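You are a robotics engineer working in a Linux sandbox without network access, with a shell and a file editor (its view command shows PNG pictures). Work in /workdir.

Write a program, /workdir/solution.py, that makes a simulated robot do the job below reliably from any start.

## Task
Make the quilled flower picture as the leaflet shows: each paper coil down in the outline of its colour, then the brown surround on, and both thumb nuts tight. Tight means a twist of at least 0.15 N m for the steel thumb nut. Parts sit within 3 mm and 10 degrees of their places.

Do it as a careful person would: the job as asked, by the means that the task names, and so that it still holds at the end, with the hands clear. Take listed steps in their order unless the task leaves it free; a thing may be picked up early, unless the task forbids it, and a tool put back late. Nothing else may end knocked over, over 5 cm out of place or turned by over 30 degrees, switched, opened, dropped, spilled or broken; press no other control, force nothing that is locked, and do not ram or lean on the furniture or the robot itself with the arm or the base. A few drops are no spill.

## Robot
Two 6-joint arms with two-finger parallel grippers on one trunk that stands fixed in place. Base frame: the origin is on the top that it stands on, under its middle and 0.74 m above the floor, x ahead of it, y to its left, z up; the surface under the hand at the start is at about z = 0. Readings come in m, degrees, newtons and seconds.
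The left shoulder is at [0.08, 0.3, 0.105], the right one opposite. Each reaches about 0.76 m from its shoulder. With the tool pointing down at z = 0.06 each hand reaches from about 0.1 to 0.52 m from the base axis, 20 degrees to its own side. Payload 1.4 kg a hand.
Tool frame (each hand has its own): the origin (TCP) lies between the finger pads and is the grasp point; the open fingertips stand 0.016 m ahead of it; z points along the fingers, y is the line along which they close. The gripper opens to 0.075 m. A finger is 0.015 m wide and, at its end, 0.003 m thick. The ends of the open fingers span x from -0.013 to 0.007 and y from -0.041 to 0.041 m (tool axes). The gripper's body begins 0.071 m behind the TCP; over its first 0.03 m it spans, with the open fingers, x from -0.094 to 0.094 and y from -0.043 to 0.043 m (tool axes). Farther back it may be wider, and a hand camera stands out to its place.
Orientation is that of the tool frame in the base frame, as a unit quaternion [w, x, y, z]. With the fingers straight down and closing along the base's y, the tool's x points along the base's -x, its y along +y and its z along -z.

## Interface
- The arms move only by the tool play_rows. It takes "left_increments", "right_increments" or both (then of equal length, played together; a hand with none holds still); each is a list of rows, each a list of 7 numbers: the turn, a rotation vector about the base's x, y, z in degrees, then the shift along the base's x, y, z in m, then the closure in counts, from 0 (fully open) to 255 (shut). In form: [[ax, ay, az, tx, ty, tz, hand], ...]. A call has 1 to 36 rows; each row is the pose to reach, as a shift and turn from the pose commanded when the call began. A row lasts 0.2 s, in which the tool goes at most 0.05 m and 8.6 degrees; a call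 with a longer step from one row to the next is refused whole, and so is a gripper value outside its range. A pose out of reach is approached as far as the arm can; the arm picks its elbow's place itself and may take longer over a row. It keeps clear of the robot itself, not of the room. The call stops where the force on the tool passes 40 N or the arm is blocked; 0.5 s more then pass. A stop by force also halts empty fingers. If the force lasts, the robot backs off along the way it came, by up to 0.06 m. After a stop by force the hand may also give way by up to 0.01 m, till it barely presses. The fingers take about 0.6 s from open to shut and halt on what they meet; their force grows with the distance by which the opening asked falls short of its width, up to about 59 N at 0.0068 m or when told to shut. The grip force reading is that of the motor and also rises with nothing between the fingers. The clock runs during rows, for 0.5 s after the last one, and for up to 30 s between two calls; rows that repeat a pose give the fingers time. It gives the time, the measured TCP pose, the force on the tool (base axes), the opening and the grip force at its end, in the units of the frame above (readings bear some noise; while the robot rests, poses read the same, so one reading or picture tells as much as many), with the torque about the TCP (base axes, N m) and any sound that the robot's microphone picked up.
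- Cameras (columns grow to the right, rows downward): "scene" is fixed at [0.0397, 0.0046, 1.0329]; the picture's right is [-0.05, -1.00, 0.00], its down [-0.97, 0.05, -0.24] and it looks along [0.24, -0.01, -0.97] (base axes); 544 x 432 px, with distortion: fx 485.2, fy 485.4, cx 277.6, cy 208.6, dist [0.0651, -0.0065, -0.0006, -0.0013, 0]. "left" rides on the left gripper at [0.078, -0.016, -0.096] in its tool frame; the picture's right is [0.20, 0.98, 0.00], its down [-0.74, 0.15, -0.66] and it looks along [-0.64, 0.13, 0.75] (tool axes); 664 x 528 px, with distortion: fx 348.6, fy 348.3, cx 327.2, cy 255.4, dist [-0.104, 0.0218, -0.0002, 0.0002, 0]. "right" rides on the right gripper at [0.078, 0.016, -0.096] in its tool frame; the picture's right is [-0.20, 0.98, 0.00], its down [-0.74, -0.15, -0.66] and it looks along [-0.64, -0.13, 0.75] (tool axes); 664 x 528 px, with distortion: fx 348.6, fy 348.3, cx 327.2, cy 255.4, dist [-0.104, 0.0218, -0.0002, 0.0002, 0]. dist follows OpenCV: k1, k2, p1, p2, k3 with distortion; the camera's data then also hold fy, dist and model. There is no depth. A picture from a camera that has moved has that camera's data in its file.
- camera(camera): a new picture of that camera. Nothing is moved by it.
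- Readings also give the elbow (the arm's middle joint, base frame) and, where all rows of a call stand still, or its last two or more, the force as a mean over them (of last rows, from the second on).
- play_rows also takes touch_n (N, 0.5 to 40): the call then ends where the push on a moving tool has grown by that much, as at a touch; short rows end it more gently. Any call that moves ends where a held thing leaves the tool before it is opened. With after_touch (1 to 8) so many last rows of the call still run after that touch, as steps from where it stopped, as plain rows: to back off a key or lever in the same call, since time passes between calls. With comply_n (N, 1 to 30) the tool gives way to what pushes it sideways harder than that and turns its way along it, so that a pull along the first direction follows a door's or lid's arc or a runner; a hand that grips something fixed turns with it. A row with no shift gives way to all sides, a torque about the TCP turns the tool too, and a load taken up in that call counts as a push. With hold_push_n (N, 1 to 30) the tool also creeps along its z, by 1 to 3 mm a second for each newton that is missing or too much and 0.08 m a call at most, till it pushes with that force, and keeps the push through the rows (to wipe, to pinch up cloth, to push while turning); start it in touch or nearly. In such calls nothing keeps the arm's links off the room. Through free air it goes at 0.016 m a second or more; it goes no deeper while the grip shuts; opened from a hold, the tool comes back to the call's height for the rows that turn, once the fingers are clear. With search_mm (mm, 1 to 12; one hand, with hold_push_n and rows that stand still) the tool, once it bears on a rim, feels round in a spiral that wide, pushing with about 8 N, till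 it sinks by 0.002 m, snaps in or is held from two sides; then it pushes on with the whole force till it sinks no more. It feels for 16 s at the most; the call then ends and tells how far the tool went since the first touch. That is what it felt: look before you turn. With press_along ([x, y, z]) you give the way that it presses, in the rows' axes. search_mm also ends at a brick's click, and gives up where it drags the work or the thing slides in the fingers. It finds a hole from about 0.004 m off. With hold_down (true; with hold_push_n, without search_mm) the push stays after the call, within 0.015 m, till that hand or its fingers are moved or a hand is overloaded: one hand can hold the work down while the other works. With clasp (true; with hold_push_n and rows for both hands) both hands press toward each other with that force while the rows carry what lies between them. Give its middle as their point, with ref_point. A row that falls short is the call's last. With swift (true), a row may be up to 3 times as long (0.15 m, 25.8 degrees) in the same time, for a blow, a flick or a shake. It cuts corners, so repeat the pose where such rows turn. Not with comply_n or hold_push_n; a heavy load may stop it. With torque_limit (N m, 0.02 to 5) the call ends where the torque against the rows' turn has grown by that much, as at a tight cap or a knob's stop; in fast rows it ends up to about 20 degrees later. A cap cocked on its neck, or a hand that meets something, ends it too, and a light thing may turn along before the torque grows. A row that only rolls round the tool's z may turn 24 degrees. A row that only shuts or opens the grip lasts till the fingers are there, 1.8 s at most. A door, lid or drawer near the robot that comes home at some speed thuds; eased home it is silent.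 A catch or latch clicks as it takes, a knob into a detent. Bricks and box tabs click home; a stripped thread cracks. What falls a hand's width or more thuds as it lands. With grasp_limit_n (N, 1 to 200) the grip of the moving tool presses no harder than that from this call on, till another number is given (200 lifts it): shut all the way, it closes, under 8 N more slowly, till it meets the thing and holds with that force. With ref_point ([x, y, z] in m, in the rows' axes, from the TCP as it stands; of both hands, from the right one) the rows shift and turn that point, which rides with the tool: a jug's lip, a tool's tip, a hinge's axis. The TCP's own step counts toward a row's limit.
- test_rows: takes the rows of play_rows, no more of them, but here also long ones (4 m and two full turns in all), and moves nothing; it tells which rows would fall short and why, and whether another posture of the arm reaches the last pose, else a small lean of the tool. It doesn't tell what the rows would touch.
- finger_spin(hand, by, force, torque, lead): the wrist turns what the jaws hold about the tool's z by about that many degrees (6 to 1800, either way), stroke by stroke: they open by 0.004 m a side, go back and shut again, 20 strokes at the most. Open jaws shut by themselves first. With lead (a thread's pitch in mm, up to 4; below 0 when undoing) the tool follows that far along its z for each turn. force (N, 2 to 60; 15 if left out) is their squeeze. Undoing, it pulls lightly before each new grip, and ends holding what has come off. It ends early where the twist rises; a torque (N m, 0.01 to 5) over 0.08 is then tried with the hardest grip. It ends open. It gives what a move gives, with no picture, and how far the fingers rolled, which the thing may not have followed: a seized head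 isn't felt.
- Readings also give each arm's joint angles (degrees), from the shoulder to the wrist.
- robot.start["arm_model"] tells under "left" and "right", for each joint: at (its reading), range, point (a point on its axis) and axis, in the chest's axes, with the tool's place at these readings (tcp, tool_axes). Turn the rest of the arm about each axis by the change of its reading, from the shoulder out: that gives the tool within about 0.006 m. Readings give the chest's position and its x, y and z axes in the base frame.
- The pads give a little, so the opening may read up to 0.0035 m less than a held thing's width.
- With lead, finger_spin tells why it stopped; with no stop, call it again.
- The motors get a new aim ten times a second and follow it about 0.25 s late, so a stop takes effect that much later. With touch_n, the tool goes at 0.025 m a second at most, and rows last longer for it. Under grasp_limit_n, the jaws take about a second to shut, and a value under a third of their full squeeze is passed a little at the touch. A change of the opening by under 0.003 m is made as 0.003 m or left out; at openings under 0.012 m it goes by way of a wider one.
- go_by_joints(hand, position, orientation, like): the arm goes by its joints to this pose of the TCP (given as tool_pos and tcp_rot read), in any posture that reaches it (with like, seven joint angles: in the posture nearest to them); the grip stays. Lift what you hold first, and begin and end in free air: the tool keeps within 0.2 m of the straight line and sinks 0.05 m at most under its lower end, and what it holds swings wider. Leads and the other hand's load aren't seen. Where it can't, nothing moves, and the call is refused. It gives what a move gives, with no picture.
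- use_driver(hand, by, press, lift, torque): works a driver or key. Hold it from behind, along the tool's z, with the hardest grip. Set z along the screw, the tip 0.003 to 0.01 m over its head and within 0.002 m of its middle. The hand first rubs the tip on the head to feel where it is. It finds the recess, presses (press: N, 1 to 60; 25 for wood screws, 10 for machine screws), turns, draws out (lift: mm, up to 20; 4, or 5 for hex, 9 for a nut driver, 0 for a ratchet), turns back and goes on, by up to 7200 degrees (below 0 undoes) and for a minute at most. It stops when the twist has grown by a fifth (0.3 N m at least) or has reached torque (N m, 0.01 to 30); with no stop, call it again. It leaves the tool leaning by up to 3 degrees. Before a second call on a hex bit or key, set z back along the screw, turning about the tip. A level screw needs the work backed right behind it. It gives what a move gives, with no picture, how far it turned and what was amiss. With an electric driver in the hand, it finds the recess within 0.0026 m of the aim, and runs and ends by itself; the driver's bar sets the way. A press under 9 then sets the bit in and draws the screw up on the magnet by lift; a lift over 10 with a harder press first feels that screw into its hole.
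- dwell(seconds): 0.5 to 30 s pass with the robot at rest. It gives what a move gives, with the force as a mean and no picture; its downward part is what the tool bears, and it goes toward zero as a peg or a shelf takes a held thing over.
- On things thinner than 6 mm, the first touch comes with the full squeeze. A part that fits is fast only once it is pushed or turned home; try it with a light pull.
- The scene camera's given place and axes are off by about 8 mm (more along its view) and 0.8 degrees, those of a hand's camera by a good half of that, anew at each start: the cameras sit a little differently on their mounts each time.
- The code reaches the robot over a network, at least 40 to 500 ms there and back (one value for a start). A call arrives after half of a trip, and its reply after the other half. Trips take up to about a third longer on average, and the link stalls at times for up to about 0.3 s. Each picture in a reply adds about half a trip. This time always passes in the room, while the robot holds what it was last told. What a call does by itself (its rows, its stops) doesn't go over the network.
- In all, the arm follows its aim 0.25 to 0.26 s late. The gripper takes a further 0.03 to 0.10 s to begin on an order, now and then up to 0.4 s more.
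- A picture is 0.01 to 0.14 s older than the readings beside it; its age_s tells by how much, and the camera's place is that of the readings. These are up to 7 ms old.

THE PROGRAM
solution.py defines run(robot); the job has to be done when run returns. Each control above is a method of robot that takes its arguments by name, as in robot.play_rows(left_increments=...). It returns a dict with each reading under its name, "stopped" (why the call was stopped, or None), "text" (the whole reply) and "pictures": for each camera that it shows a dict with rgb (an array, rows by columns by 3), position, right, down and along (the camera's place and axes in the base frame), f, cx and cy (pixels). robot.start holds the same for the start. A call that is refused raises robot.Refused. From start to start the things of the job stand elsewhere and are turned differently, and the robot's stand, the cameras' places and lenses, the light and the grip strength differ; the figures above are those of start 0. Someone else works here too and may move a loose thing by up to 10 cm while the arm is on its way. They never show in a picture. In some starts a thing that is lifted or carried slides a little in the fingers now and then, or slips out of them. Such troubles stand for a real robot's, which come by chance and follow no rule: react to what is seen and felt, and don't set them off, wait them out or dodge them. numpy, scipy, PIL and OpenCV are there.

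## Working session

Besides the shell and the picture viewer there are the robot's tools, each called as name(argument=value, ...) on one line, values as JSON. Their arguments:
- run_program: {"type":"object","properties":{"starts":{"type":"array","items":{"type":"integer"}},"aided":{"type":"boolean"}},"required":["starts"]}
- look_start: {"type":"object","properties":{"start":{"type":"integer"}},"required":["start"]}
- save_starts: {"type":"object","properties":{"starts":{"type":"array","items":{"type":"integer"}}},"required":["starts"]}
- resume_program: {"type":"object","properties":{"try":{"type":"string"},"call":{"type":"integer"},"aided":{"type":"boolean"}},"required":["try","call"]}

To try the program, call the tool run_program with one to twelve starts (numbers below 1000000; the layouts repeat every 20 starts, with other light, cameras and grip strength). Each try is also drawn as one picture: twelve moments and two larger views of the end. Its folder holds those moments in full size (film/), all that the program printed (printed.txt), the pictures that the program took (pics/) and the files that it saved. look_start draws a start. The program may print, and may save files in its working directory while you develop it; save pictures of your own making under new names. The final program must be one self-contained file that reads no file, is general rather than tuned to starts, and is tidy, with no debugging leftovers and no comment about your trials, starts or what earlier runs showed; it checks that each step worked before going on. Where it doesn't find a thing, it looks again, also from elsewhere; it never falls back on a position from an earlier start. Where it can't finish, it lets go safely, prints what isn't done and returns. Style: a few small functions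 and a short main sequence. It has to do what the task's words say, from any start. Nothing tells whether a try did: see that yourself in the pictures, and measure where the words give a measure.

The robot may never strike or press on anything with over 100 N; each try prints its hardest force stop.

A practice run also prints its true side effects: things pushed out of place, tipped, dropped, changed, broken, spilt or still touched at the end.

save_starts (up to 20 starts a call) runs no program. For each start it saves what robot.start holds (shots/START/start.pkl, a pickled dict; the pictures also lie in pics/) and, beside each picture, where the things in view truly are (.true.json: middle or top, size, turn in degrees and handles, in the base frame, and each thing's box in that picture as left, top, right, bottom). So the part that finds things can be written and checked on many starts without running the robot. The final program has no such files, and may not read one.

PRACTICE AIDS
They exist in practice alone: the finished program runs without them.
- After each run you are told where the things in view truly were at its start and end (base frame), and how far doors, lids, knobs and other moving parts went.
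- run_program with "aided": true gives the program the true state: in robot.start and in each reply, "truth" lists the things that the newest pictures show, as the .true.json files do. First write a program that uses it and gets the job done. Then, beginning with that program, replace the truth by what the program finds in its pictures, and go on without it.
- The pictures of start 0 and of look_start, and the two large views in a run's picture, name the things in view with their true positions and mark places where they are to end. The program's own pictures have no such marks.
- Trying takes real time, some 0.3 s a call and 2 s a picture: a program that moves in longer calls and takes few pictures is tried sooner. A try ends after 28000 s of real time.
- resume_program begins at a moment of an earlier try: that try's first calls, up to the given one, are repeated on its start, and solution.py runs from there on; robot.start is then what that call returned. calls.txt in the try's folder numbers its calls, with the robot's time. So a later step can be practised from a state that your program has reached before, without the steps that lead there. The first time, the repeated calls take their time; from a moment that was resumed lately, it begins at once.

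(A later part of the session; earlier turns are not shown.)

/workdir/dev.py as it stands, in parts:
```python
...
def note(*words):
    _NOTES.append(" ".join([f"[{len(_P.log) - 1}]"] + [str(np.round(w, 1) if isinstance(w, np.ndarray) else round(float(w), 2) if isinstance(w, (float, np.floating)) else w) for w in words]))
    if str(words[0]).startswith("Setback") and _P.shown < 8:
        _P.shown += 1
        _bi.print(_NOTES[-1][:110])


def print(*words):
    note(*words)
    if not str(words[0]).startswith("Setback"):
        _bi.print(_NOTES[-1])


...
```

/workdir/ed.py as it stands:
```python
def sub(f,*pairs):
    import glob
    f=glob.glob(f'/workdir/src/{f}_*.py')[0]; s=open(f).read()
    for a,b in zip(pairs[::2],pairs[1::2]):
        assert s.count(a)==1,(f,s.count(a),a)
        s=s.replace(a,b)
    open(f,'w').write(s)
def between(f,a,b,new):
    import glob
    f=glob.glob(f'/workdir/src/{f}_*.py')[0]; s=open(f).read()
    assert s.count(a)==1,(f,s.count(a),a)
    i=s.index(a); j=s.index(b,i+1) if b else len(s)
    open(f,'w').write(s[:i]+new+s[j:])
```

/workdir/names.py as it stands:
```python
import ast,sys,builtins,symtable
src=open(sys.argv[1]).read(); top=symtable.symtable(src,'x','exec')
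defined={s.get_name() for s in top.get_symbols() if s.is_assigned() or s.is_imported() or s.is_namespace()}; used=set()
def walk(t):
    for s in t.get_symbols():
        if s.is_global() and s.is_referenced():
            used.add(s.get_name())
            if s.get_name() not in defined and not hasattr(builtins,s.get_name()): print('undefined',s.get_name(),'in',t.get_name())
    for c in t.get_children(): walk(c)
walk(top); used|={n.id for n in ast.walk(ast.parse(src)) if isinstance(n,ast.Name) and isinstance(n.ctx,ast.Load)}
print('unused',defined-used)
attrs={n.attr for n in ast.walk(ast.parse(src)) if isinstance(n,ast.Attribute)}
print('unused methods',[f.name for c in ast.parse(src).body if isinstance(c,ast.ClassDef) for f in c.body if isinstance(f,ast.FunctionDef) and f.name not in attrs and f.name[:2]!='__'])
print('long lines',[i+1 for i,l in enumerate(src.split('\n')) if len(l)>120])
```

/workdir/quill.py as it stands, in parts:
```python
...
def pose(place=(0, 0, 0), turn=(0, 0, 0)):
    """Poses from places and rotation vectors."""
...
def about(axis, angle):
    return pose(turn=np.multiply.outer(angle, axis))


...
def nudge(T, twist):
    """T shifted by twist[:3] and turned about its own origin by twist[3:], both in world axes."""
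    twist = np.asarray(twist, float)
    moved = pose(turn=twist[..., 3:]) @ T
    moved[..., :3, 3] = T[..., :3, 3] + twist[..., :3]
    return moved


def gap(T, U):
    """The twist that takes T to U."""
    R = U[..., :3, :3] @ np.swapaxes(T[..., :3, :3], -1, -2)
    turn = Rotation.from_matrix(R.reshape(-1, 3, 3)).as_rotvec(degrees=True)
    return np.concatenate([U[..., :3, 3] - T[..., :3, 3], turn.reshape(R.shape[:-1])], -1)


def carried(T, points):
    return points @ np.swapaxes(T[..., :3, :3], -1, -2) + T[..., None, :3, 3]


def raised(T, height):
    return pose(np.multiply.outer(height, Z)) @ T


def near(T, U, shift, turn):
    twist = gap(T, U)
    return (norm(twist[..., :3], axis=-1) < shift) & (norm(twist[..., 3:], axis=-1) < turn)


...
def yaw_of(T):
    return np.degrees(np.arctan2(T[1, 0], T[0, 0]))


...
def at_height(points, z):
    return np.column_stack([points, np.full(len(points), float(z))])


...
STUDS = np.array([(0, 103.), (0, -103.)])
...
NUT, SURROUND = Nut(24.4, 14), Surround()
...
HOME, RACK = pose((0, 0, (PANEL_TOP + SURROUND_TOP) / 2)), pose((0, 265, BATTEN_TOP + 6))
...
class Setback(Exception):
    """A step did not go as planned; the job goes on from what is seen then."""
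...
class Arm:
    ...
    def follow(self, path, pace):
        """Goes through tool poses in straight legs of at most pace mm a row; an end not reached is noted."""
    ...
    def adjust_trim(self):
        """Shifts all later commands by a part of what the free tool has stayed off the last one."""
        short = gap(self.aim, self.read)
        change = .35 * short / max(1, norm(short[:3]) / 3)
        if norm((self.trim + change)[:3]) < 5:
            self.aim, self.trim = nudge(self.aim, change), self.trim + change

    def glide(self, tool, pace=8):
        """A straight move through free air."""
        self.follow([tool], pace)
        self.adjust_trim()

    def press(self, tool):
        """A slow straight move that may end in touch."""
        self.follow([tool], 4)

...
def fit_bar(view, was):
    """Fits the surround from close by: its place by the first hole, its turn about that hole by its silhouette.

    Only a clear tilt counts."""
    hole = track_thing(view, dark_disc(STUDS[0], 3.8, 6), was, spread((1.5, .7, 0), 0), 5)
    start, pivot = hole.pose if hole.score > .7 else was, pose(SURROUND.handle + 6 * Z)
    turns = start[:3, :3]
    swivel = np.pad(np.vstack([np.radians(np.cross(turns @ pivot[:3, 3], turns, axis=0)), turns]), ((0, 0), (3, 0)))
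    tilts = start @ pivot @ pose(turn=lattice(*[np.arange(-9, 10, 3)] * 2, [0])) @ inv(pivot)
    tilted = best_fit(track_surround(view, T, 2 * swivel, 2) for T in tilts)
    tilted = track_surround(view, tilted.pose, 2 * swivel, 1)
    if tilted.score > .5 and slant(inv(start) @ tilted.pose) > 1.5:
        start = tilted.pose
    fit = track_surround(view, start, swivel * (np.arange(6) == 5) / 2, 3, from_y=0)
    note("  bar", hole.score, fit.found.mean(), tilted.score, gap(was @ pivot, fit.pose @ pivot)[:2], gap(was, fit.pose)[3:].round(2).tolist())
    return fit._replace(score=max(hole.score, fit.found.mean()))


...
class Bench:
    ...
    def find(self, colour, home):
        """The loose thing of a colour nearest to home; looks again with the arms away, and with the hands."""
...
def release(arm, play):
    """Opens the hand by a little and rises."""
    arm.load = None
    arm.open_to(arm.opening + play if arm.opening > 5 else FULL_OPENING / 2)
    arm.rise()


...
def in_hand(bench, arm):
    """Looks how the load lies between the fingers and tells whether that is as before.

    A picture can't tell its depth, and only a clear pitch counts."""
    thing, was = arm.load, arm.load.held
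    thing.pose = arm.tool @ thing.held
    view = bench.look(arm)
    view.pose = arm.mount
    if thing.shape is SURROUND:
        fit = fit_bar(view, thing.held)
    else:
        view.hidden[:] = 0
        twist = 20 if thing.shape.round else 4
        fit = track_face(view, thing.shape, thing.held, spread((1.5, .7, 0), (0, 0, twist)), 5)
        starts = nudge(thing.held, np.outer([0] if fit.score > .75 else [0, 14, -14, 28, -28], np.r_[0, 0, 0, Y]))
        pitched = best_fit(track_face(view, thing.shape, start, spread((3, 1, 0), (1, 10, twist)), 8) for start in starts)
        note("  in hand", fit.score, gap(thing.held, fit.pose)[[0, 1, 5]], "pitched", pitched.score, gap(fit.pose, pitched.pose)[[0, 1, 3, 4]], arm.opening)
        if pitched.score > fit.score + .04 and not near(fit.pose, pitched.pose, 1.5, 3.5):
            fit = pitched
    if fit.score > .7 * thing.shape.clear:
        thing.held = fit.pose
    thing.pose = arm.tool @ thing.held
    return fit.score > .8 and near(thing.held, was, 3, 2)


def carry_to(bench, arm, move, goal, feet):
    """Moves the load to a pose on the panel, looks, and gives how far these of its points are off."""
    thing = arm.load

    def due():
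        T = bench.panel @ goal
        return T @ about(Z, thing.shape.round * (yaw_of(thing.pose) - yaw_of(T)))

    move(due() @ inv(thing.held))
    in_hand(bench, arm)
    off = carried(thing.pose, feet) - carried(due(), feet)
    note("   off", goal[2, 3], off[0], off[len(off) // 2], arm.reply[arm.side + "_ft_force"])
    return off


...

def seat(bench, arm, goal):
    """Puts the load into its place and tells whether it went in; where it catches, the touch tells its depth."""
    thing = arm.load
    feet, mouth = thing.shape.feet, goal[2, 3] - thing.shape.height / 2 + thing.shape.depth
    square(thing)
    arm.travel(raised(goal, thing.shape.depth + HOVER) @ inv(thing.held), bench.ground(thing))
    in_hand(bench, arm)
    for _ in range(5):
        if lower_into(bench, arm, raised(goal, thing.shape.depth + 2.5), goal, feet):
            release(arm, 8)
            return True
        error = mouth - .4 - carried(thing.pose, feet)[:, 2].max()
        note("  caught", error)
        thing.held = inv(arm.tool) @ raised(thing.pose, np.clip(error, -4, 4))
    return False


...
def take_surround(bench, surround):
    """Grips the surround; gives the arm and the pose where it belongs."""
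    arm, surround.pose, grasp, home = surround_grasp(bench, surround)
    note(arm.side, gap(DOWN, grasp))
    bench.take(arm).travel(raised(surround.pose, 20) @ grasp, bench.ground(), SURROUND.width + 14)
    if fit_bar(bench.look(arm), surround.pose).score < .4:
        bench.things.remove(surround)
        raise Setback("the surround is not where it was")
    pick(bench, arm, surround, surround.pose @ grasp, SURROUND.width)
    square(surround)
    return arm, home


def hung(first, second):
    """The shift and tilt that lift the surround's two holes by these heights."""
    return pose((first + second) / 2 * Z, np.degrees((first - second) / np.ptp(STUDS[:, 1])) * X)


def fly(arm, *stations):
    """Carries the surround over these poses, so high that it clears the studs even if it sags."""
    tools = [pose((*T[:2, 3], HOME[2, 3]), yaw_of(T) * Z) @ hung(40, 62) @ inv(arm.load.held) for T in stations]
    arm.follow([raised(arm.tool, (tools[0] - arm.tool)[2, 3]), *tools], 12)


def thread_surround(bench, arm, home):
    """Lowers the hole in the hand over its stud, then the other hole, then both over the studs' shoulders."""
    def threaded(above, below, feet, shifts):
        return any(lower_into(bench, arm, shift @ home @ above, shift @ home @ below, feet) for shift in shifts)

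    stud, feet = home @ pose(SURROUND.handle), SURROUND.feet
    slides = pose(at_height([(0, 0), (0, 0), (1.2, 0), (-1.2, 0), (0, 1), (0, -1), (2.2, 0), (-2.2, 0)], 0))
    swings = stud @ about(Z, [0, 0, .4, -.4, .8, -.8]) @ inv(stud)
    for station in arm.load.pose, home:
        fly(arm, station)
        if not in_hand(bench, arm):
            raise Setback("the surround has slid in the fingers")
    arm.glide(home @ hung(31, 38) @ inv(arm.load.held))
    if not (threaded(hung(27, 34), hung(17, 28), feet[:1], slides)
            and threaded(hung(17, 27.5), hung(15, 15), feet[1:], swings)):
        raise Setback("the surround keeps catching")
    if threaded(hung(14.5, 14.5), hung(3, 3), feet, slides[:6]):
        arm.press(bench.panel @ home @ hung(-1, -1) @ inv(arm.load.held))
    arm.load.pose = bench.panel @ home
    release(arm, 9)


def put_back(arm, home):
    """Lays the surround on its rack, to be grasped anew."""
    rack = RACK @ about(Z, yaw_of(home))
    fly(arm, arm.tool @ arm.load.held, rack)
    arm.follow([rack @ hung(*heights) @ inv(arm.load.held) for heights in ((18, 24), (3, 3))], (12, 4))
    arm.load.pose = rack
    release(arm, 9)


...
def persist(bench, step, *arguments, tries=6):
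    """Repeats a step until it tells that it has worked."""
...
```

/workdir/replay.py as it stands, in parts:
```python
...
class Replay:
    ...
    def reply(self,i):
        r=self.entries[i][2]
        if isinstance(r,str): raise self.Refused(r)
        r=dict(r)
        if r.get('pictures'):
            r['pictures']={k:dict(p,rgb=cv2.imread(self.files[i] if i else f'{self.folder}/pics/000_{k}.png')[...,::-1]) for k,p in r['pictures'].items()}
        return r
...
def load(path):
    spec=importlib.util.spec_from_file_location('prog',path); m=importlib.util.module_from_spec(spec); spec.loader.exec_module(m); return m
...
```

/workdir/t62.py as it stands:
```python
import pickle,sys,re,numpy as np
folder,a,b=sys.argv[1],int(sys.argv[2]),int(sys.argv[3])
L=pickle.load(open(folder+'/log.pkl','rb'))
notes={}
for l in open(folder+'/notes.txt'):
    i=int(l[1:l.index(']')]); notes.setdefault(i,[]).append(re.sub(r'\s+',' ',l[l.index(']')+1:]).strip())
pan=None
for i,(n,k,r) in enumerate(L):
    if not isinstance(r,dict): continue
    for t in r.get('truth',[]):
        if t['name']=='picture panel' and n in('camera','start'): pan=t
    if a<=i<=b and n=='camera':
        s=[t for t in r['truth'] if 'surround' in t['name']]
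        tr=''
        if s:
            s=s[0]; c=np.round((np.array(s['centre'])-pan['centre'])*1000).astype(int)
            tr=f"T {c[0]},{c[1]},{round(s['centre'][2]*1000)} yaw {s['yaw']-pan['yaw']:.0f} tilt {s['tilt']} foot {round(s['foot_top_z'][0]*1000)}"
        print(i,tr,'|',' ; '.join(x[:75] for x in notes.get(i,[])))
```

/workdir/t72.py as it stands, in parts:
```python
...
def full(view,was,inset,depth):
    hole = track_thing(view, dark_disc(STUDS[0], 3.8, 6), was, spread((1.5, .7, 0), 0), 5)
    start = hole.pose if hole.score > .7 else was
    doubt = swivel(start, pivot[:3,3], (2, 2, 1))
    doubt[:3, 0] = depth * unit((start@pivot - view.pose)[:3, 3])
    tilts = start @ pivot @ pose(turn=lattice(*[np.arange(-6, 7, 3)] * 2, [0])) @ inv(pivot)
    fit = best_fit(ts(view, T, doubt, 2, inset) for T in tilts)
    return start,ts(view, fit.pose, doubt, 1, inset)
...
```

```bash
cd /workdir; python - <<'E'
from ed import *
sub('d','''    return fit._replace(score=max(hole.score, fit.found.mean()))''','''    return fit._replace(score=max(hole.score, .69 * fit.found.mean()))''',
 'np.arange(-9, 10, 3)] * 2, [0])) @ inv(pivot)','np.arange(-6, 7, 3)] * 2, [0])) @ inv(pivot)',
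 'tilted.score > .5 and','tilted.score > .6 and')
sub('g','''    if fit.score > .7 * thing.shape.clear:
        thing.held = fit.pose
    thing.pose = arm.tool @ thing.held
    return fit.score > .8 and near(thing.held, was, 3, 2)''','''    if fit.score > .7 * thing.shape.clear:
        thing.held = fit.pose
    thing.pose, handle = arm.tool @ thing.held, pose(thing.shape.handle)
    return fit.score > .7 and near(thing.held @ handle, was @ handle, 2.5, 8)''',
 '''surround.pose).score < .4:''','''surround.pose).score < .28:''')
between('g','def carry_to(bench, arm, move, goal, feet):','def seat(bench, arm, goal):','''def carry_to(bench, arm, path, feet):
    """Moves the load through poses on the panel, looks, and gives how far these of its points end off."""
    thing = arm.load

    def due():
        poses = bench.panel @ np.array(path)
        return poses @ about(Z, thing.shape.round * (yaw_of(thing.pose) - yaw_of(poses[-1])))

    arm.follow(due() @ inv(thing.held), 4)
    in_hand(bench, arm)
    off = carried(thing.pose, feet) - carried(due()[-1], feet)
    note("   off", path[-1][2, 3], off[0], off[len(off) // 2], arm.reply[arm.side + "_ft_force"])
    return off


def lower_into(bench, arm, path, feet):
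    """Lines the load up at the start of a path and lowers it along that; tells whether it went in.

    Each approach has a run-up, so that the joints' friction acts as it will on the way down."""
    run_up = nudge(path[0], gap(path[-1], path[0]) / 2)
    for tolerance in .6, .8, 1, np.inf:
        off = carry_to(bench, arm, [run_up, path[0]], feet)
        arm.adjust_trim()
        if norm(off[:, :2], axis=1).max() < tolerance:
            break
    off = carry_to(bench, arm, path[1:], feet)
    return max(*off[:, 2], *norm(off[:, :2], axis=1)) < arm.load.shape.slack


''')
sub('g','lower_into(bench, arm, raised(goal, thing.shape.depth + 2.5), goal, feet)','lower_into(bench, arm, raised(goal, [thing.shape.depth + 2.5, 0]), feet)',
'''    return pose((first + second) / 2 * Z, np.degrees((first - second) / np.ptp(STUDS[:, 1])) * X)''',
'''    tilt = np.degrees((first - second) / np.ptp(STUDS[:, 1]))
    return pose(((first + second) / 2 - 6) * Z, tilt * X) @ pose(6 * Z)''')
between('g','def thread_surround(bench, arm, home):','def put_back(arm, home):','''def wiggled(above, below, shift, turn):
    """A path of the surround between two poses that sways to all sides and about its first hole."""
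    t, hole = np.linspace(0, 1, 36), pose(SURROUND.handle)
    sway = np.column_stack([shift * np.sin(4 * t), shift * np.cos(4 * t), 0 * t, 0 * t, 0 * t, turn + 0 * t])
    straight = nudge(above, np.outer(t, gap(above, below)))
    return nudge(straight @ hole, np.sin(10 * np.pi * t)[:, None] * sway) @ inv(hole)


def thread_surround(bench, arm, home):
    """Lowers the hole in the hand over its stud, then the other hole, then both over the studs' shoulders."""
    for station in arm.load.pose, home:
        fly(arm, station)
        if not in_hand(bench, arm):
            raise Setback("the surround has slid in the fingers")
    arm.glide(home @ hung(31, 38) @ inv(arm.load.held))
    shifts = pose(at_height([(0, 0), (0, 0), (1.2, 0), (-1.2, 0), (0, 1), (0, -1)], 0))
    stages = ((shifts @ home)[:, None] @ np.array([hung(27, 34), hung(17, 28)]),
              [wiggled(home @ hung(17, 27.5), home @ hung(15, 15), 1, turn) for turn in (1.2, 1.2, 1.8, 1.8)],
              [wiggled(home @ hung(14.5, 14.5), home @ hung(3, 3), shift, 1.2) for shift in (2, 2, 3, 3)])
    for paths, feet in zip(stages, (SURROUND.feet[:1], SURROUND.feet[1:], SURROUND.feet)):
        if not any(lower_into(bench, arm, path, feet) for path in paths):
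            raise Setback("the surround keeps catching")
    arm.press(bench.panel @ home @ hung(-1, -1) @ inv(arm.load.held))
    arm.load.pose = bench.panel @ home
    release(arm, 9)


''')
E
sh build.sh; cat build.sh mk.sh; cat > exp2.py <<'E'


def make_picture(bench):
    persist(bench, get_ready, tries=3)
    for k in range(3):
        ok = persist(bench, lay_surround, tries=3)
        print("laid", ok)
        if k < 2 and ok:
            arm, home = take_surround(bench, bench.find("brown", HOME))
            put_back(arm, home)
    return []
E
cat quill.py exp2.py dev.py > solution.py; python names.py solution.py
```

```text
cat src/?_*.py > quill.py
cat quill.py dev.py > solution.py
# mk.sh experiment.py checkpoint.txt
sh build.sh; (cat $1; echo; echo "STATE = '$(cat $2)'") >> solution.py
undefined _P in note
undefined _P in checkpoint
undefined _P in run
undefined resume in run
unused {'_io'}
unused methods []
long lines [174, 609, 822, 900, 936, 1168, 1179, 1223, 1232, 1490, 1491, 1551, 1695, 1813, 1833, 1855, 1882]
```

run_program(starts=[7,9,17,19,16,18], aided=true)

```text
start 7: the program ran to its end; ended at 375 s after 192 calls; force stops 0; side effects: none; picture: runs/020_start7/film.png
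truly, at the start (base frame, m): centre coil middle [0.176, -0.003, 0.009], turned -139.0 degrees; petal coil middle [0.27, -0.065, 0.025], turned -50.0 degrees; petal coil middle [0.538, -0.063, 0.025], turned -38.0 degrees; petal coil middle [0.28, 0.008, 0.025], turned 48.0 degrees; petal coil middle [0.48, -0.043, 0.025], turned 77.0 degrees; petal coil middle [0.328, -0.133, 0.025], turned -92.0 degrees; leaf coil middle [0.393, -0.033, 0.025], turned 170.0 degrees; bud coil middle [0.206, -0.105, 0.009], turned 90.0 degrees; leaf coil middle [0.488, -0.158, 0.025], turned -95.0 degrees; bud coil middle [0.494, 0.077, 0.025], turned 118.0 degrees; picture surround middle [0.335, 0.45, 0.03], turned -90.0 degrees; steel thumb nut middle [0.525, 0.024, 0.023], turned -68.0 degrees; steel thumb nut middle [0.54, 0.24, 0.023], turned 113.0 degrees; quilling board middle [0.38, 0.185, 0.013], turned -90.0 degrees; picture panel middle [0.335, 0.185, 0.034], turned -90.0 degrees; quilling leaflet middle [0.665, 0.185, 0.133], turned -90.0 degrees
truly, at the end (base frame, m): centre coil middle [0.176, -0.003, 0.009], turned -139.0 degrees; petal coil middle [0.27, -0.065, 0.025], turned -50.0 degrees; petal coil middle [0.538, -0.063, 0.025], turned -38.0 degrees; petal coil middle [0.28, 0.008, 0.025], turned 48.0 degrees; petal coil middle [0.48, -0.043, 0.025], turned 77.0 degrees; petal coil middle [0.328, -0.133, 0.025], turned -92.0 degrees; leaf coil middle [0.393, -0.033, 0.025], turned 170.0 degrees; bud coil middle [0.206, -0.105, 0.009], turned 90.0 degrees; leaf coil middle [0.488, -0.158, 0.025], turned -95.0 degrees; bud coil middle [0.494, 0.077, 0.025], turned 118.0 degrees; picture surround middle [0.335, 0.186, 0.034], turned -90.0 degrees; steel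 thumb nut middle [0.525, 0.024, 0.023], turned -68.0 degrees; steel thumb nut middle [0.54, 0.24, 0.023], turned 113.0 degrees; picture panel middle [0.335, 0.185, 0.034], turned -90.0 degrees; quilling board middle [0.38, 0.185, 0.013], turned -90.0 degrees; quilling leaflet middle [0.665, 0.185, 0.133], turned -90.0 degrees
[63] laid True
[66] Setback: the surround is not where it was
[92] laid True
[149] laid True
[158] Setback: the left arm stopped: stopped in row 5 (left hand): the held thing left the tool; the commanded
[184] laid True
[192] Setback: the left arm stopped: stopped in row 5 (left hand): the held thing left the tool; the commanded
[192] Not done: everything.
[192] cpu 27 robot time 375.1

start 9: the program ran to its end; ended at 291 s after 185 calls; force stops 0; side effects: none; picture: runs/020_start9/film.png
truly, at the start (base frame, m): centre coil middle [0.144, 0.064, 0.009], turned -58.0 degrees; petal coil middle [0.146, -0.21, 0.011], turned 113.0 degrees; petal coil middle [0.331, -0.29, 0.025], turned 16.0 degrees; petal coil middle [0.268, -0.062, 0.025], turned 19.0 degrees; petal coil middle [0.421, -0.294, 0.025], turned -27.0 degrees; petal coil middle [0.443, -0.183, 0.025], turned 117.0 degrees; leaf coil middle [0.336, -0.11, 0.025], turned 159.0 degrees; bud coil middle [0.181, -0.285, 0.025], turned 102.0 degrees; leaf coil middle [0.305, -0.202, 0.025], turned 160.0 degrees; bud coil middle [0.459, 0.002, 0.025], turned 139.0 degrees; picture surround middle [0.285, 0.35, 0.03], turned -90.0 degrees; steel thumb nut middle [0.444, 0.051, 0.023], turned 88.0 degrees; steel thumb nut middle [0.439, -0.089, 0.023], turned -90.0 degrees; quilling board middle [0.33, 0.085, 0.013], turned -90.0 degrees; picture panel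 middle [0.285, 0.085, 0.034], turned -90.0 degrees; quilling leaflet middle [0.627, 0.087, 0.133], turned -90.0 degrees
truly, at the end (base frame, m): centre coil middle [0.144, 0.064, 0.009], turned -58.0 degrees; petal coil middle [0.146, -0.21, 0.011], turned 113.0 degrees; petal coil middle [0.331, -0.29, 0.025], turned 16.0 degrees; petal coil middle [0.268, -0.062, 0.025], turned 19.0 degrees; petal coil middle [0.421, -0.294, 0.025], turned -27.0 degrees; petal coil middle [0.443, -0.183, 0.025], turned 117.0 degrees; leaf coil middle [0.336, -0.11, 0.025], turned 159.0 degrees; bud coil middle [0.181, -0.285, 0.025], turned 102.0 degrees; leaf coil middle [0.305, -0.202, 0.025], turned 160.0 degrees; bud coil middle [0.459, 0.002, 0.025], turned 139.0 degrees; picture surround middle [0.285, 0.084, 0.034], turned -90.0 degrees; steel thumb nut middle [0.444, 0.051, 0.023], turned 88.0 degrees; steel thumb nut middle [0.439, -0.089, 0.023], turned -90.0 degrees; orange t-shirt middle [0.344, 0.657, 0.038], its own corners (two of the hem, then the upper outer ends) [[0.3, 0.672, 0.005], [0.355, 0.675, 0.005], [0.443, 0.676, 0.005], [0.299, 0.605, 0.005]], the middle of its top edge [0.374, 0.655, 0.061], 19% lying open; grey shirt tray middle [0.35, 0.665, 0.043], turned -90.0 degrees; picture panel middle [0.285, 0.085, 0.034], turned -90.0 degrees
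[72] laid True
[129] laid True
[183] laid True
[185] The picture is finished.
[185] cpu 21 robot time 291.1

start 17: the program ran to its end; ended at 308 s after 177 calls; force stops 0; side effects: none; picture: runs/020_start17/film.png
truly, at the start (base frame, m): centre coil middle [0.237, -0.156, 0.025], turned -123.0 degrees; petal coil middle [0.237, -0.209, 0.025], turned -58.0 degrees; petal coil middle [0.505, -0.294, 0.025], turned -47.0 degrees; petal coil middle [0.34, -0.14, 0.025], turned 70.0 degrees; petal coil middle [0.425, -0.284, 0.025], turned -4.0 degrees; petal coil middle [0.34, -0.21, 0.025], turned 170.0 degrees; leaf coil middle [0.476, 0.149, 0.025], turned -101.0 degrees; bud coil middle [0.23, -0.261, 0.025], turned 173.0 degrees; leaf coil middle [0.508, -0.24, 0.025], turned -6.0 degrees; bud coil middle [0.489, -0.071, 0.025], turned 43.0 degrees; picture surround middle [0.335, 0.3, 0.03], turned -90.0 degrees; steel thumb nut middle [0.502, 0.049, 0.023], turned 88.0 degrees; steel thumb nut middle [0.514, -0.138, 0.023], turned -45.0 degrees; quilling board middle [0.38, 0.035, 0.013], turned -90.0 degrees; picture panel middle [0.335, 0.035, 0.034], turned -90.0 degrees; orange t-shirt middle [0.394, 0.607, 0.038], its own corners (two of the hem, then the upper outer ends) [[0.35, 0.622, 0.005], [0.405, 0.625, 0.005], [0.493, 0.626, 0.005], [0.349, 0.555, 0.005]], the middle of its top edge [0.424, 0.605, 0.061], 19% lying open
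truly, at the end (base frame, m): centre coil middle [0.237, -0.156, 0.025], turned -123.0 degrees; petal coil middle [0.237, -0.209, 0.025], turned -58.0 degrees; petal coil middle [0.505, -0.294, 0.025], turned -47.0 degrees; petal coil middle [0.34, -0.14, 0.025], turned 70.0 degrees; petal coil middle [0.425, -0.284, 0.025], turned -4.0 degrees; petal coil middle [0.34, -0.21, 0.025], turned 170.0 degrees; leaf coil middle [0.476, 0.149, 0.025], turned -101.0 degrees; bud coil middle [0.23, -0.261, 0.025], turned 173.0 degrees; leaf coil middle [0.508, -0.24, 0.025], turned -6.0 degrees; bud coil middle [0.489, -0.071, 0.025], turned 43.0 degrees; picture surround middle [0.335, 0.034, 0.034], turned -90.0 degrees; steel thumb nut middle [0.502, 0.049, 0.023], turned 88.0 degrees; steel thumb nut middle [0.514, -0.138, 0.023], turned -45.0 degrees; orange t-shirt middle [0.394, 0.607, 0.038], its own corners (two of the hem, then the upper outer ends) [[0.35, 0.622, 0.005], [0.405, 0.625, 0.005], [0.493, 0.626, 0.005], [0.349, 0.555, 0.005]], the middle of its top edge [0.424, 0.605, 0.061], 19% lying open; grey shirt tray middle [0.4, 0.615, 0.043], turned -90.0 degrees
[67] laid True
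[125] laid True
[175] laid True
[177] The picture is finished.
[177] cpu 20 robot time 307.6

start 19: the program ran to its end; ended at 349 s after 192 calls; force stops 0; side effects: none; picture: runs/020_start19/film.png
truly, at the start (base frame, m): centre coil middle [0.182, -0.175, 0.009], turned 140.0 degrees; petal coil middle [0.197, -0.394, 0.011], turned -115.0 degrees; petal coil middle [0.379, -0.392, 0.025], turned -50.0 degrees; petal coil middle [0.346, -0.218, 0.025], turned 156.0 degrees; petal coil middle [0.453, -0.322, 0.025], turned -123.0 degrees; petal coil middle [0.581, -0.313, 0.009], turned -78.0 degrees; leaf coil middle [0.517, 0.065, 0.025], turned 126.0 degrees; bud coil middle [0.2, -0.291, 0.009], turned -30.0 degrees; leaf coil middle [0.457, -0.404, 0.025], turned -13.0 degrees; bud coil middle [0.54, -0.138, 0.025], turned 91.0 degrees; picture surround middle [0.335, 0.25, 0.03], turned -90.0 degrees; steel thumb nut middle [0.484, -0.128, 0.023], turned -127.0 degrees; steel thumb nut middle [0.529, -0.237, 0.023], turned -21.0 degrees; orange t-shirt middle [0.394, 0.557, 0.038], its own corners (two of the hem, then the upper outer ends) [[0.35, 0.572, 0.005], [0.405, 0.575, 0.005], [0.493, 0.576, 0.005], [0.349, 0.505, 0.005]], the middle of its top edge [0.424, 0.555, 0.061], 19% lying open; grey shirt tray middle [0.4, 0.565, 0.043], turned -90.0 degrees; picture panel middle [0.335, -0.015, 0.034], turned -90.0 degrees
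truly, at the end (base frame, m): centre coil middle [0.182, -0.175, 0.009], turned 140.0 degrees; petal coil middle [0.197, -0.394, 0.011], turned -115.0 degrees; petal coil middle [0.379, -0.392, 0.025], turned -50.0 degrees; petal coil middle [0.346, -0.218, 0.025], turned 156.0 degrees; petal coil middle [0.453, -0.322, 0.025], turned -123.0 degrees; petal coil middle [0.581, -0.313, 0.009], turned -78.0 degrees; leaf coil middle [0.517, 0.065, 0.025], turned 126.0 degrees; bud coil middle [0.2, -0.291, 0.009], turned -30.0 degrees; leaf coil middle [0.457, -0.404, 0.025], turned -13.0 degrees; bud coil middle [0.54, -0.138, 0.025], turned 91.0 degrees; picture surround middle [0.335, -0.016, 0.034], turned -90.0 degrees; steel thumb nut middle [0.484, -0.128, 0.023], turned -127.0 degrees; steel thumb nut middle [0.529, -0.237, 0.023], turned -21.0 degrees
[78] laid True
[135] laid True
[190] laid True
[192] The picture is finished.
[192] cpu 23 robot time 348.9

start 16: the program ran to its end; ended at 547 s after 252 calls; force stops 0; side effects: none; picture: runs/020_start16/film.png
truly, at the start (base frame, m): centre coil middle [0.293, -0.145, 0.025], turned 151.0 degrees; petal coil middle [0.18, -0.213, 0.009], turned -83.0 degrees; petal coil middle [0.358, -0.231, 0.025], turned 126.0 degrees; petal coil middle [0.177, -0.125, 0.009], turned 169.0 degrees; petal coil middle [0.347, -0.337, 0.025], turned -89.0 degrees; petal coil middle [0.431, -0.31, 0.025], turned 6.0 degrees; leaf coil middle [0.508, 0.121, 0.025], turned -23.0 degrees; bud coil middle [0.185, -0.275, 0.009], turned 90.0 degrees; leaf coil middle [0.54, -0.277, 0.025], turned -46.0 degrees; bud coil middle [0.533, -0.134, 0.025], turned -36.0 degrees; picture surround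 middle [0.335, 0.3, 0.03], turned -90.0 degrees; steel thumb nut middle [0.539, -0.064, 0.023], turned -115.0 degrees; steel thumb nut middle [0.465, 0.178, 0.023], turned 90.0 degrees; quilling board middle [0.38, 0.035, 0.013], turned -90.0 degrees; picture panel middle [0.335, 0.035, 0.034], turned -90.0 degrees; orange t-shirt middle [0.394, 0.607, 0.038], its own corners (two of the hem, then the upper outer ends) [[0.35, 0.622, 0.005], [0.405, 0.625, 0.005], [0.493, 0.626, 0.005], [0.349, 0.555, 0.005]], the middle of its top edge [0.424, 0.605, 0.061], 19% lying open
truly, at the end (base frame, m): centre coil middle [0.293, -0.145, 0.025], turned 151.0 degrees; petal coil middle [0.18, -0.213, 0.009], turned -83.0 degrees; petal coil middle [0.358, -0.231, 0.025], turned 126.0 degrees; petal coil middle [0.177, -0.125, 0.009], turned 169.0 degrees; petal coil middle [0.347, -0.337, 0.025], turned -89.0 degrees; petal coil middle [0.431, -0.31, 0.025], turned 6.0 degrees; leaf coil middle [0.508, 0.121, 0.025], turned -23.0 degrees; bud coil middle [0.185, -0.275, 0.009], turned 90.0 degrees; leaf coil middle [0.54, -0.277, 0.025], turned -46.0 degrees; bud coil middle [0.533, -0.134, 0.025], turned -36.0 degrees; picture surround middle [0.336, 0.034, 0.034], turned -90.0 degrees; steel thumb nut middle [0.539, -0.064, 0.023], turned -115.0 degrees; steel thumb nut middle [0.465, 0.178, 0.023], turned 90.0 degrees; orange t-shirt middle [0.394, 0.607, 0.038], its own corners (two of the hem, then the upper outer ends) [[0.35, 0.622, 0.005], [0.405, 0.625, 0.005], [0.493, 0.626, 0.005], [0.349, 0.555, 0.005]], the middle of its top edge [0.424, 0.605, 0.061], 19% lying open; grey shirt tray middle [0.4, 0.615, 0.043], turned -90.0 degrees
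[68] laid True
[71] Setback: the surround is not where it was
[97] laid True
[103] Setback: the surround is not where it was
[130] laid True
[197] laid True
[250] laid True
[252] The picture is finished.
[252] cpu 32 robot time 546.9

start 18: the program ran to its end; ended at 334 s after 142 calls; force stops 0; side effects: none; picture: runs/020_start18/film.png
truly, at the start (base frame, m): centre coil middle [0.18, -0.067, 0.009], turned -134.0 degrees; petal coil middle [0.185, -0.125, 0.009], turned -40.0 degrees; petal coil middle [0.433, -0.245, 0.025], turned -147.0 degrees; petal coil middle [0.178, -0.02, 0.009], turned 161.0 degrees; petal coil middle [0.506, -0.211, 0.025], turned -107.0 degrees; petal coil middle [0.431, -0.161, 0.025], turned 3.0 degrees; leaf coil middle [0.374, -0.003, 0.025], turned -2.0 degrees; bud coil middle [0.217, -0.196, 0.025], turned -21.0 degrees; leaf coil middle [0.341, -0.257, 0.025], turned -161.0 degrees; bud coil middle [0.526, -0.072, 0.025], turned -7.0 degrees; picture surround middle [0.335, 0.4, 0.03], turned -90.0 degrees; steel thumb nut middle [0.506, -0.018, 0.023], turned -100.0 degrees; steel thumb nut middle [0.496, 0.207, 0.023], turned 97.0 degrees; quilling board middle [0.38, 0.135, 0.013], turned -90.0 degrees; picture panel middle [0.335, 0.135, 0.034], turned -90.0 degrees; quilling leaflet middle [0.666, 0.126, 0.133], turned -91.0 degrees
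truly, at the end (base frame, m): centre coil middle [0.18, -0.067, 0.009], turned -134.0 degrees; petal coil middle [0.185, -0.125, 0.009], turned -40.0 degrees; petal coil middle [0.433, -0.245, 0.025], turned -147.0 degrees; petal coil middle [0.178, -0.02, 0.009], turned 161.0 degrees; petal coil middle [0.506, -0.211, 0.025], turned -107.0 degrees; petal coil middle [0.431, -0.161, 0.025], turned 3.0 degrees; leaf coil middle [0.374, -0.003, 0.025], turned -2.0 degrees; bud coil middle [0.217, -0.196, 0.025], turned -21.0 degrees; leaf coil middle [0.341, -0.257, 0.025], turned -161.0 degrees; bud coil middle [0.526, -0.072, 0.025], turned -7.0 degrees; picture surround middle [0.336, 0.134, 0.034], turned -90.0 degrees; steel thumb nut middle [0.506, -0.018, 0.023], turned -100.0 degrees; steel thumb nut middle [0.496, 0.207, 0.023], turned 97.0 degrees; picture panel middle [0.335, 0.135, 0.034], turned -90.0 degrees; quilling board middle [0.38, 0.135, 0.013], turned -90.0 degrees; quilling leaflet middle [0.666, 0.126, 0.133], turned -91.0 degrees
[77] laid True
[80] Setback: the surround is not where it was
[106] laid True
[111] Setback: the surround is not where it was
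[137] laid True
[142] Setback: the surround is not where it was
[142] Not done: everything.
[142] cpu 21 robot time 333.6
```

```bash
cd /workdir; cat > st.sh <<'E'
for d in runs/$1_*; do echo -n "${d:9}: "; awk '/ off 56.5/{printf "A"} / off 49.0/{printf "B"} / off 37.0/{printf "C"} / off (64.5|56.2|48.5)/{printf "."} /\] left \[/{printf " |"} /Setback/{printf "!"}' $d/notes.txt; echo; done
E
sh st.sh 020; python t62.py runs/020_start7 56 68 | cut -c1-200;  python t62.py runs/020_start7 145 192 | cut -c1-200; grep -A1 Setback runs/020_start7/notes.txt | cut -c1-300
```

```text
start16:  |......B..C |! |! | |.......B....C | |.....B.C
start17:  |....B..C | |.....B...C | |....B.C
start18:  |.....B.C....C |! |! |!
start19:  |.....B.C..C..C | |......B..C | |.....B..C
start7:  |....B..C |! | |......B..C |! |!
start9:  |......B...C | |....B....C | |.....B.C
58 T 1,1,36 yaw 0 tilt 0 foot 30 | bar -0.25 0.57 0.71 [0. 0.] [0.0, -0.0, 0.1] ; off 37.0 [ 0.3 0.4 -1. ] [ 0.5 0.4 -1.2] [0.3, -0.2, -0.9]
63 T 1,1,34 yaw 0 tilt 0 foot 28 | surround 0.83 0.83 [ 0.7 0.5 34. 0. 0. 179.9] ; laid True
64 T 1,1,34 yaw 0 tilt 0 foot 28 | left [ -0. 103. 12.7 0. 0. 0. ]
66 T 1,1,34 yaw 0 tilt 0 foot 28 | bar 0.14 0.21 0.86 [ 0. -0.] [0.0, 0.0, 1.21] ; Setback: the surround is not where it was
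68 T 1,1,34 yaw 0 tilt 0 foot 28 | 
149 T -1,1,34 yaw 0 tilt 0 foot 28 | surround 0.85 0.82 [ -0.6 0.5 34. 0. 0. 180. ] ; laid True
150 T -1,1,34 yaw 0 tilt 0 foot 28 | left [ -0. 103. 12.7 0. 0. 0. ]
152 T -1,1,34 yaw 0 tilt 0 foot 28 | bar 0.33 0.34 0.81 [-0. -0.] [0.0, 0.0, -0.4]
157 T -1,1,34 yaw 0 tilt 0 foot 28 | gripped [-1.2 0. -0.7] [-0.3 0.5 0. ]
160 T 0,0,34 yaw 0 tilt 0 foot 28 | 
163 T 0,0,34 yaw 0 tilt 0 foot 28 | flower [-0. -0.]
164 T 0,0,34 yaw 0 tilt 0 foot 28 | flower [-0.6 0.2]
166 T 0,0,34 yaw 0 tilt 0 foot 28 | 
168 T 0,0,34 yaw 0 tilt 0 foot 28 | 
170 T 0,0,34 yaw 0 tilt 0 foot 28 | 
175 T 0,0,34 yaw 0 tilt 0 foot 28 | 
177 T 0,0,34 yaw 0 tilt 0 foot 28 | 
180 T 0,0,34 yaw 0 tilt 0 foot 28 | 
181 T 0,0,34 yaw 0 tilt 0 foot 28 | 
184 T 0,0,34 yaw 0 tilt 0 foot 28 | surround 0.87 0.86 [ 0.2 -0.1 34. 0. 0. -0.2] ; laid True
185 T 0,0,34 yaw 0 tilt 0 foot 28 | left [ -0. 103. 12.7 0. 0. 0. ]
187 T 0,0,34 yaw 0 tilt 0 foot 28 | bar 0.12 0.53 0.82 [-0. -0.] [0.0, 0.0, -0.01]
191 T 0,0,34 yaw 0 tilt 0 foot 28 | gripped [-1.3 0.1 -0.1] [-0.4 0.2 0.2]
[66] Setback: the surround is not where it was
[71]   flower [0.1 0.1]
--
[158] Setback: the left arm stopped: stopped in row 5 (left hand): the held thing left the tool; the commanded pose is now the measured one
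[163]   flower [-0. -0.]
--
[192] Setback: the left arm stopped: stopped in row 5 (left hand): the held thing left the tool; the commanded pose is now the measured one
[192] Not done: everything.
```

```bash
cd /workdir; sed -i 's/ off 56.5/ off 56.[45]/' st.sh; sh st.sh 020; python t62.py runs/020_start19 36 136 | sed -e 's/bar [-0-9. ]*\[[^]]*\] \[[^]]*\] ;//' | grep off | cut -c1-130; python t62.py runs/020_start18 36 80 | sed -e 's/bar [-0-9. ]*\[[^]]*\] \[[^]]*\] ;//' | grep off | cut -c1-130
```

```text
start16:  |..A....B..C |! |! | |...A....B....C | |...A..B.C
start17:  |..A..B..C | |...A..B...C | |..A..B.C
start18:  |...A..B.C....C |! |! |!
start19:  |...A..B.C..C..C | |..A....B..C | |...A..B..C
start7:  |.A...B..C |! | |...A...B..C |! |!
start9:  |....A..B...C | |..A..B....C | |...A..B.C
41 T 0,2,62 yaw 0 tilt 1 foot 54 |  off 64.5 [-0.6 2.2 -1. ] [-0.6 2.2 -1. ] [2.4, -2.2, -0.8]
43 T 1,1,64 yaw 0 tilt 1 foot 55 |  off 64.5 [0.8 1.2 0.4] [0.8 1.2 0.4] [-0.3, -0.5, -0.7]
45 T 0,0,64 yaw 0 tilt 1 foot 55 |  off 64.5 [-0.2 0.2 -0.2] [-0.2 0.2 -0.2] [0.3, -0.5, -0.3]
47 T -1,0,55 yaw 0 tilt 3 foot 43 |  off 56.49 [-0.8 0.4 -1.2] [-0.8 0.4 -1.2] [5.2, -4.2, -0.3]
49 T 1,1,58 yaw 0 tilt 3 foot 46 |  off 56.24 [1.5 1.2 2.1] [1.5 1.2 2.1] [-3.3, 2.1, -2.3]
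51 T 1,1,56 yaw 0 tilt 3 foot 44 |  off 56.24 [ 0.4 0.6 -0. ] [ 0.4 0.6 -0. ] [-3.9, 1.3, -1.2]
54 T 0,0,47 yaw 0 tilt 0 foot 41 |  off 49.0 [-0.8 -0. -1.2] [-0.8 -0. -1.2] [2.6, -1.4, -1.0]
56 T 0,-1,48 yaw 0 tilt 0 foot 42 |  off 48.5 [-0.3 -0.2 -0.2] [ 0.1 -0.2 -0.1] [3.1, -1.8, -0.8]
59 T 0,-1,47 yaw 0 tilt 1 foot 40 |  off 37.0 [-0.7 -0.7 8.7] [-1.2 -0.6 11.7] [-0.6, 0.5, 12.4]
61 T 0,-1,47 yaw 0 tilt 0 foot 40 |  off 48.5 [-0.2 -0.5 -1.6] [-1.6 -0.5 -1.4] [-0.1, 0.2, 0.1]
63 T 0,-1,49 yaw 0 tilt 0 foot 43 |  off 48.5 [-0.5 -0.6 0.9] [ 0.5 -0.6 1.1] [0.0, 0.7, 0.0]
66 T -1,-1,47 yaw 0 tilt 1 foot 40 |  off 37.0 [-1.3 -0.6 8.7] [-1.5 -0.6 11.7] [3.3, 0.3, 15.6]
68 T -1,-1,47 yaw 0 tilt 0 foot 41 |  off 48.5 [-0.6 -0.2 -1.4] [-2.6 -0.1 -0.2] [1.2, -0.2, -0.6]
70 T 0,0,48 yaw 0 tilt 1 foot 40 |  off 48.5 [-0.5 0.3 0.1] [ 0.4 0.3 -1. ] [-0.6, 0.3, 0.3]
73 T 1,0,35 yaw 0 tilt 1 foot 28 |  off 37.0 [ 0.3 0.5 -1.2] [ 0.2 0.5 -2. ] [2.0, -0.5, 0.1]
108 T 0,1,63 yaw 0 tilt 1 foot 54 |  off 64.5 [ 0.5 1.2 -0.7] [ 0.5 1.2 -0.7] [-2.5, 1.7, -1.3]
110 T 1,0,63 yaw 0 tilt 1 foot 54 |  off 64.5 [ 0.3 0.2 -0.8] [ 0.3 0.2 -0.8] [0.6, -1.0, -0.2]
112 T -1,-1,56 yaw 0 tilt 3 foot 44 |  off 56.49 [-0.4 -0.6 0. ] [-0.4 -0.6 0. ] [1.1, -0.7, 0.2]
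114 T 1,1,57 yaw 0 tilt 3 foot 44 |  off 56.24 [-0.1 1.2 0.8] [-0.1 1.2 0.8] [-3.2, 1.8, -2.7]
116 T 1,0,56 yaw 0 tilt 3 foot 44 |  off 56.24 [-0.9 0.6 -0.4] [-0.9 0.6 -0.4] [2.6, -2.0, 0.2]
118 T 1,0,56 yaw 0 tilt 3 foot 45 |  off 56.24 [1.5 0.3 0.4] [1.5 0.3 0.4] [-1.4, 1.8, -1.6]
120 T 1,-1,56 yaw 0 tilt 3 foot 44 |  off 56.24 [ 0.3 -0.5 -0.1] [ 0.3 -0.5 -0.1] [-2.8, 2.6, -2.0]
123 T 0,-1,48 yaw 0 tilt 0 foot 42 |  off 49.0 [-0. -0.3 -0.8] [-0. -0.3 -0.8] [1.9, -0.5, -0.4]
125 T 1,-1,50 yaw 0 tilt 0 foot 44 |  off 48.5 [ 0.1 -0.6 2. ] [ 0.5 -0.6 1.7] [0.4, -0.2, -0.8]
127 T 0,-1,48 yaw 0 tilt 0 foot 41 |  off 48.5 [-0.4 -0.3 -0.2] [-0.2 -0.3 -0.6] [0.3, -0.4, -0.1]
130 T 0,-1,36 yaw 0 tilt 0 foot 29 |  off 37.0 [ 0.1 -0.4 -0.1] [-0.5 -0.4 -0.9] [1.6, -0.8, -1.0]
43 T 0,1,62 yaw 0 tilt 1 foot 53 |  off 64.5 [-0.4 1.5 -1.6] [-0.4 1.5 -1.6] [5.9, -1.9, -0.5]
45 T 1,1,64 yaw 0 tilt 1 foot 55 |  off 64.5 [0.4 1.3 0.3] [0.4 1.3 0.3] [1.3, -0.5, 0.1]
47 T 0,0,64 yaw 0 tilt 2 foot 55 |  off 64.5 [ 0.1 -0.1 -0.2] [ 0.1 -0.1 -0.2] [2.5, 0.5, 0.3]
49 T 0,0,56 yaw 0 tilt 3 foot 45 |  off 56.49 [-0.3 0.1 0.3] [-0.3 0.1 0.3] [-0.7, 0.2, -0.1]
51 T 1,1,57 yaw 0 tilt 3 foot 45 |  off 56.24 [1.2 1.3 1.7] [1.2 1.3 1.7] [-0.4, 0.7, -0.4]
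53 T 0,0,56 yaw 0 tilt 3 foot 44 |  off 56.24 [-0.4 0.5 -1. ] [-0.4 0.5 -1. ] [-1.5, 0.6, -1.2]
56 T 1,-1,49 yaw 0 tilt 0 foot 42 |  off 49.0 [ 0.1 -0.3 -0.4] [ 0.1 -0.3 -0.4] [0.6, 0.8, -0.9]
58 T 0,-1,49 yaw 0 tilt 0 foot 43 |  off 48.5 [ 0.2 -0.2 0.4] [-0.4 -0.2 0.7] [0.0, -0.2, -0.3]
61 T -1,0,46 yaw 0 tilt 0 foot 39 |  off 37.0 [-1.3 0.7 8.6] [-1.1 0.7 9. ] [0.9, -0.7, 18.7]
63 T 0,0,47 yaw 0 tilt 0 foot 40 |  off 48.5 [ 0.4 0.8 -2. ] [-0.7 0.8 -5.8] [-4.6, 1.8, -2.3]
65 T 0,0,50 yaw 0 tilt 1 foot 40 |  off 48.5 [-0.5 0.2 -0. ] [-1.2 0.2 -1.6] [0.3, -0.8, 0.0]
67 T 0,0,50 yaw 0 tilt 2 foot 40 |  off 48.5 [-0.9 0.7 -0.1] [-0.8 0.7 -0.9] [-0.2, 0.1, -0.1]
69 T 0,0,51 yaw 0 tilt 2 foot 40 |  off 48.5 [-0.7 0.8 0.4] [-0.8 0.8 -0.4] [0.0, -1.1, 0.2]
72 T 1,0,38 yaw 0 tilt 2 foot 28 |  off 37.0 [ 0.2 -0. -0.7] [-0.9 0. -0.8] [-0.5, 0.6, -0.8]
```

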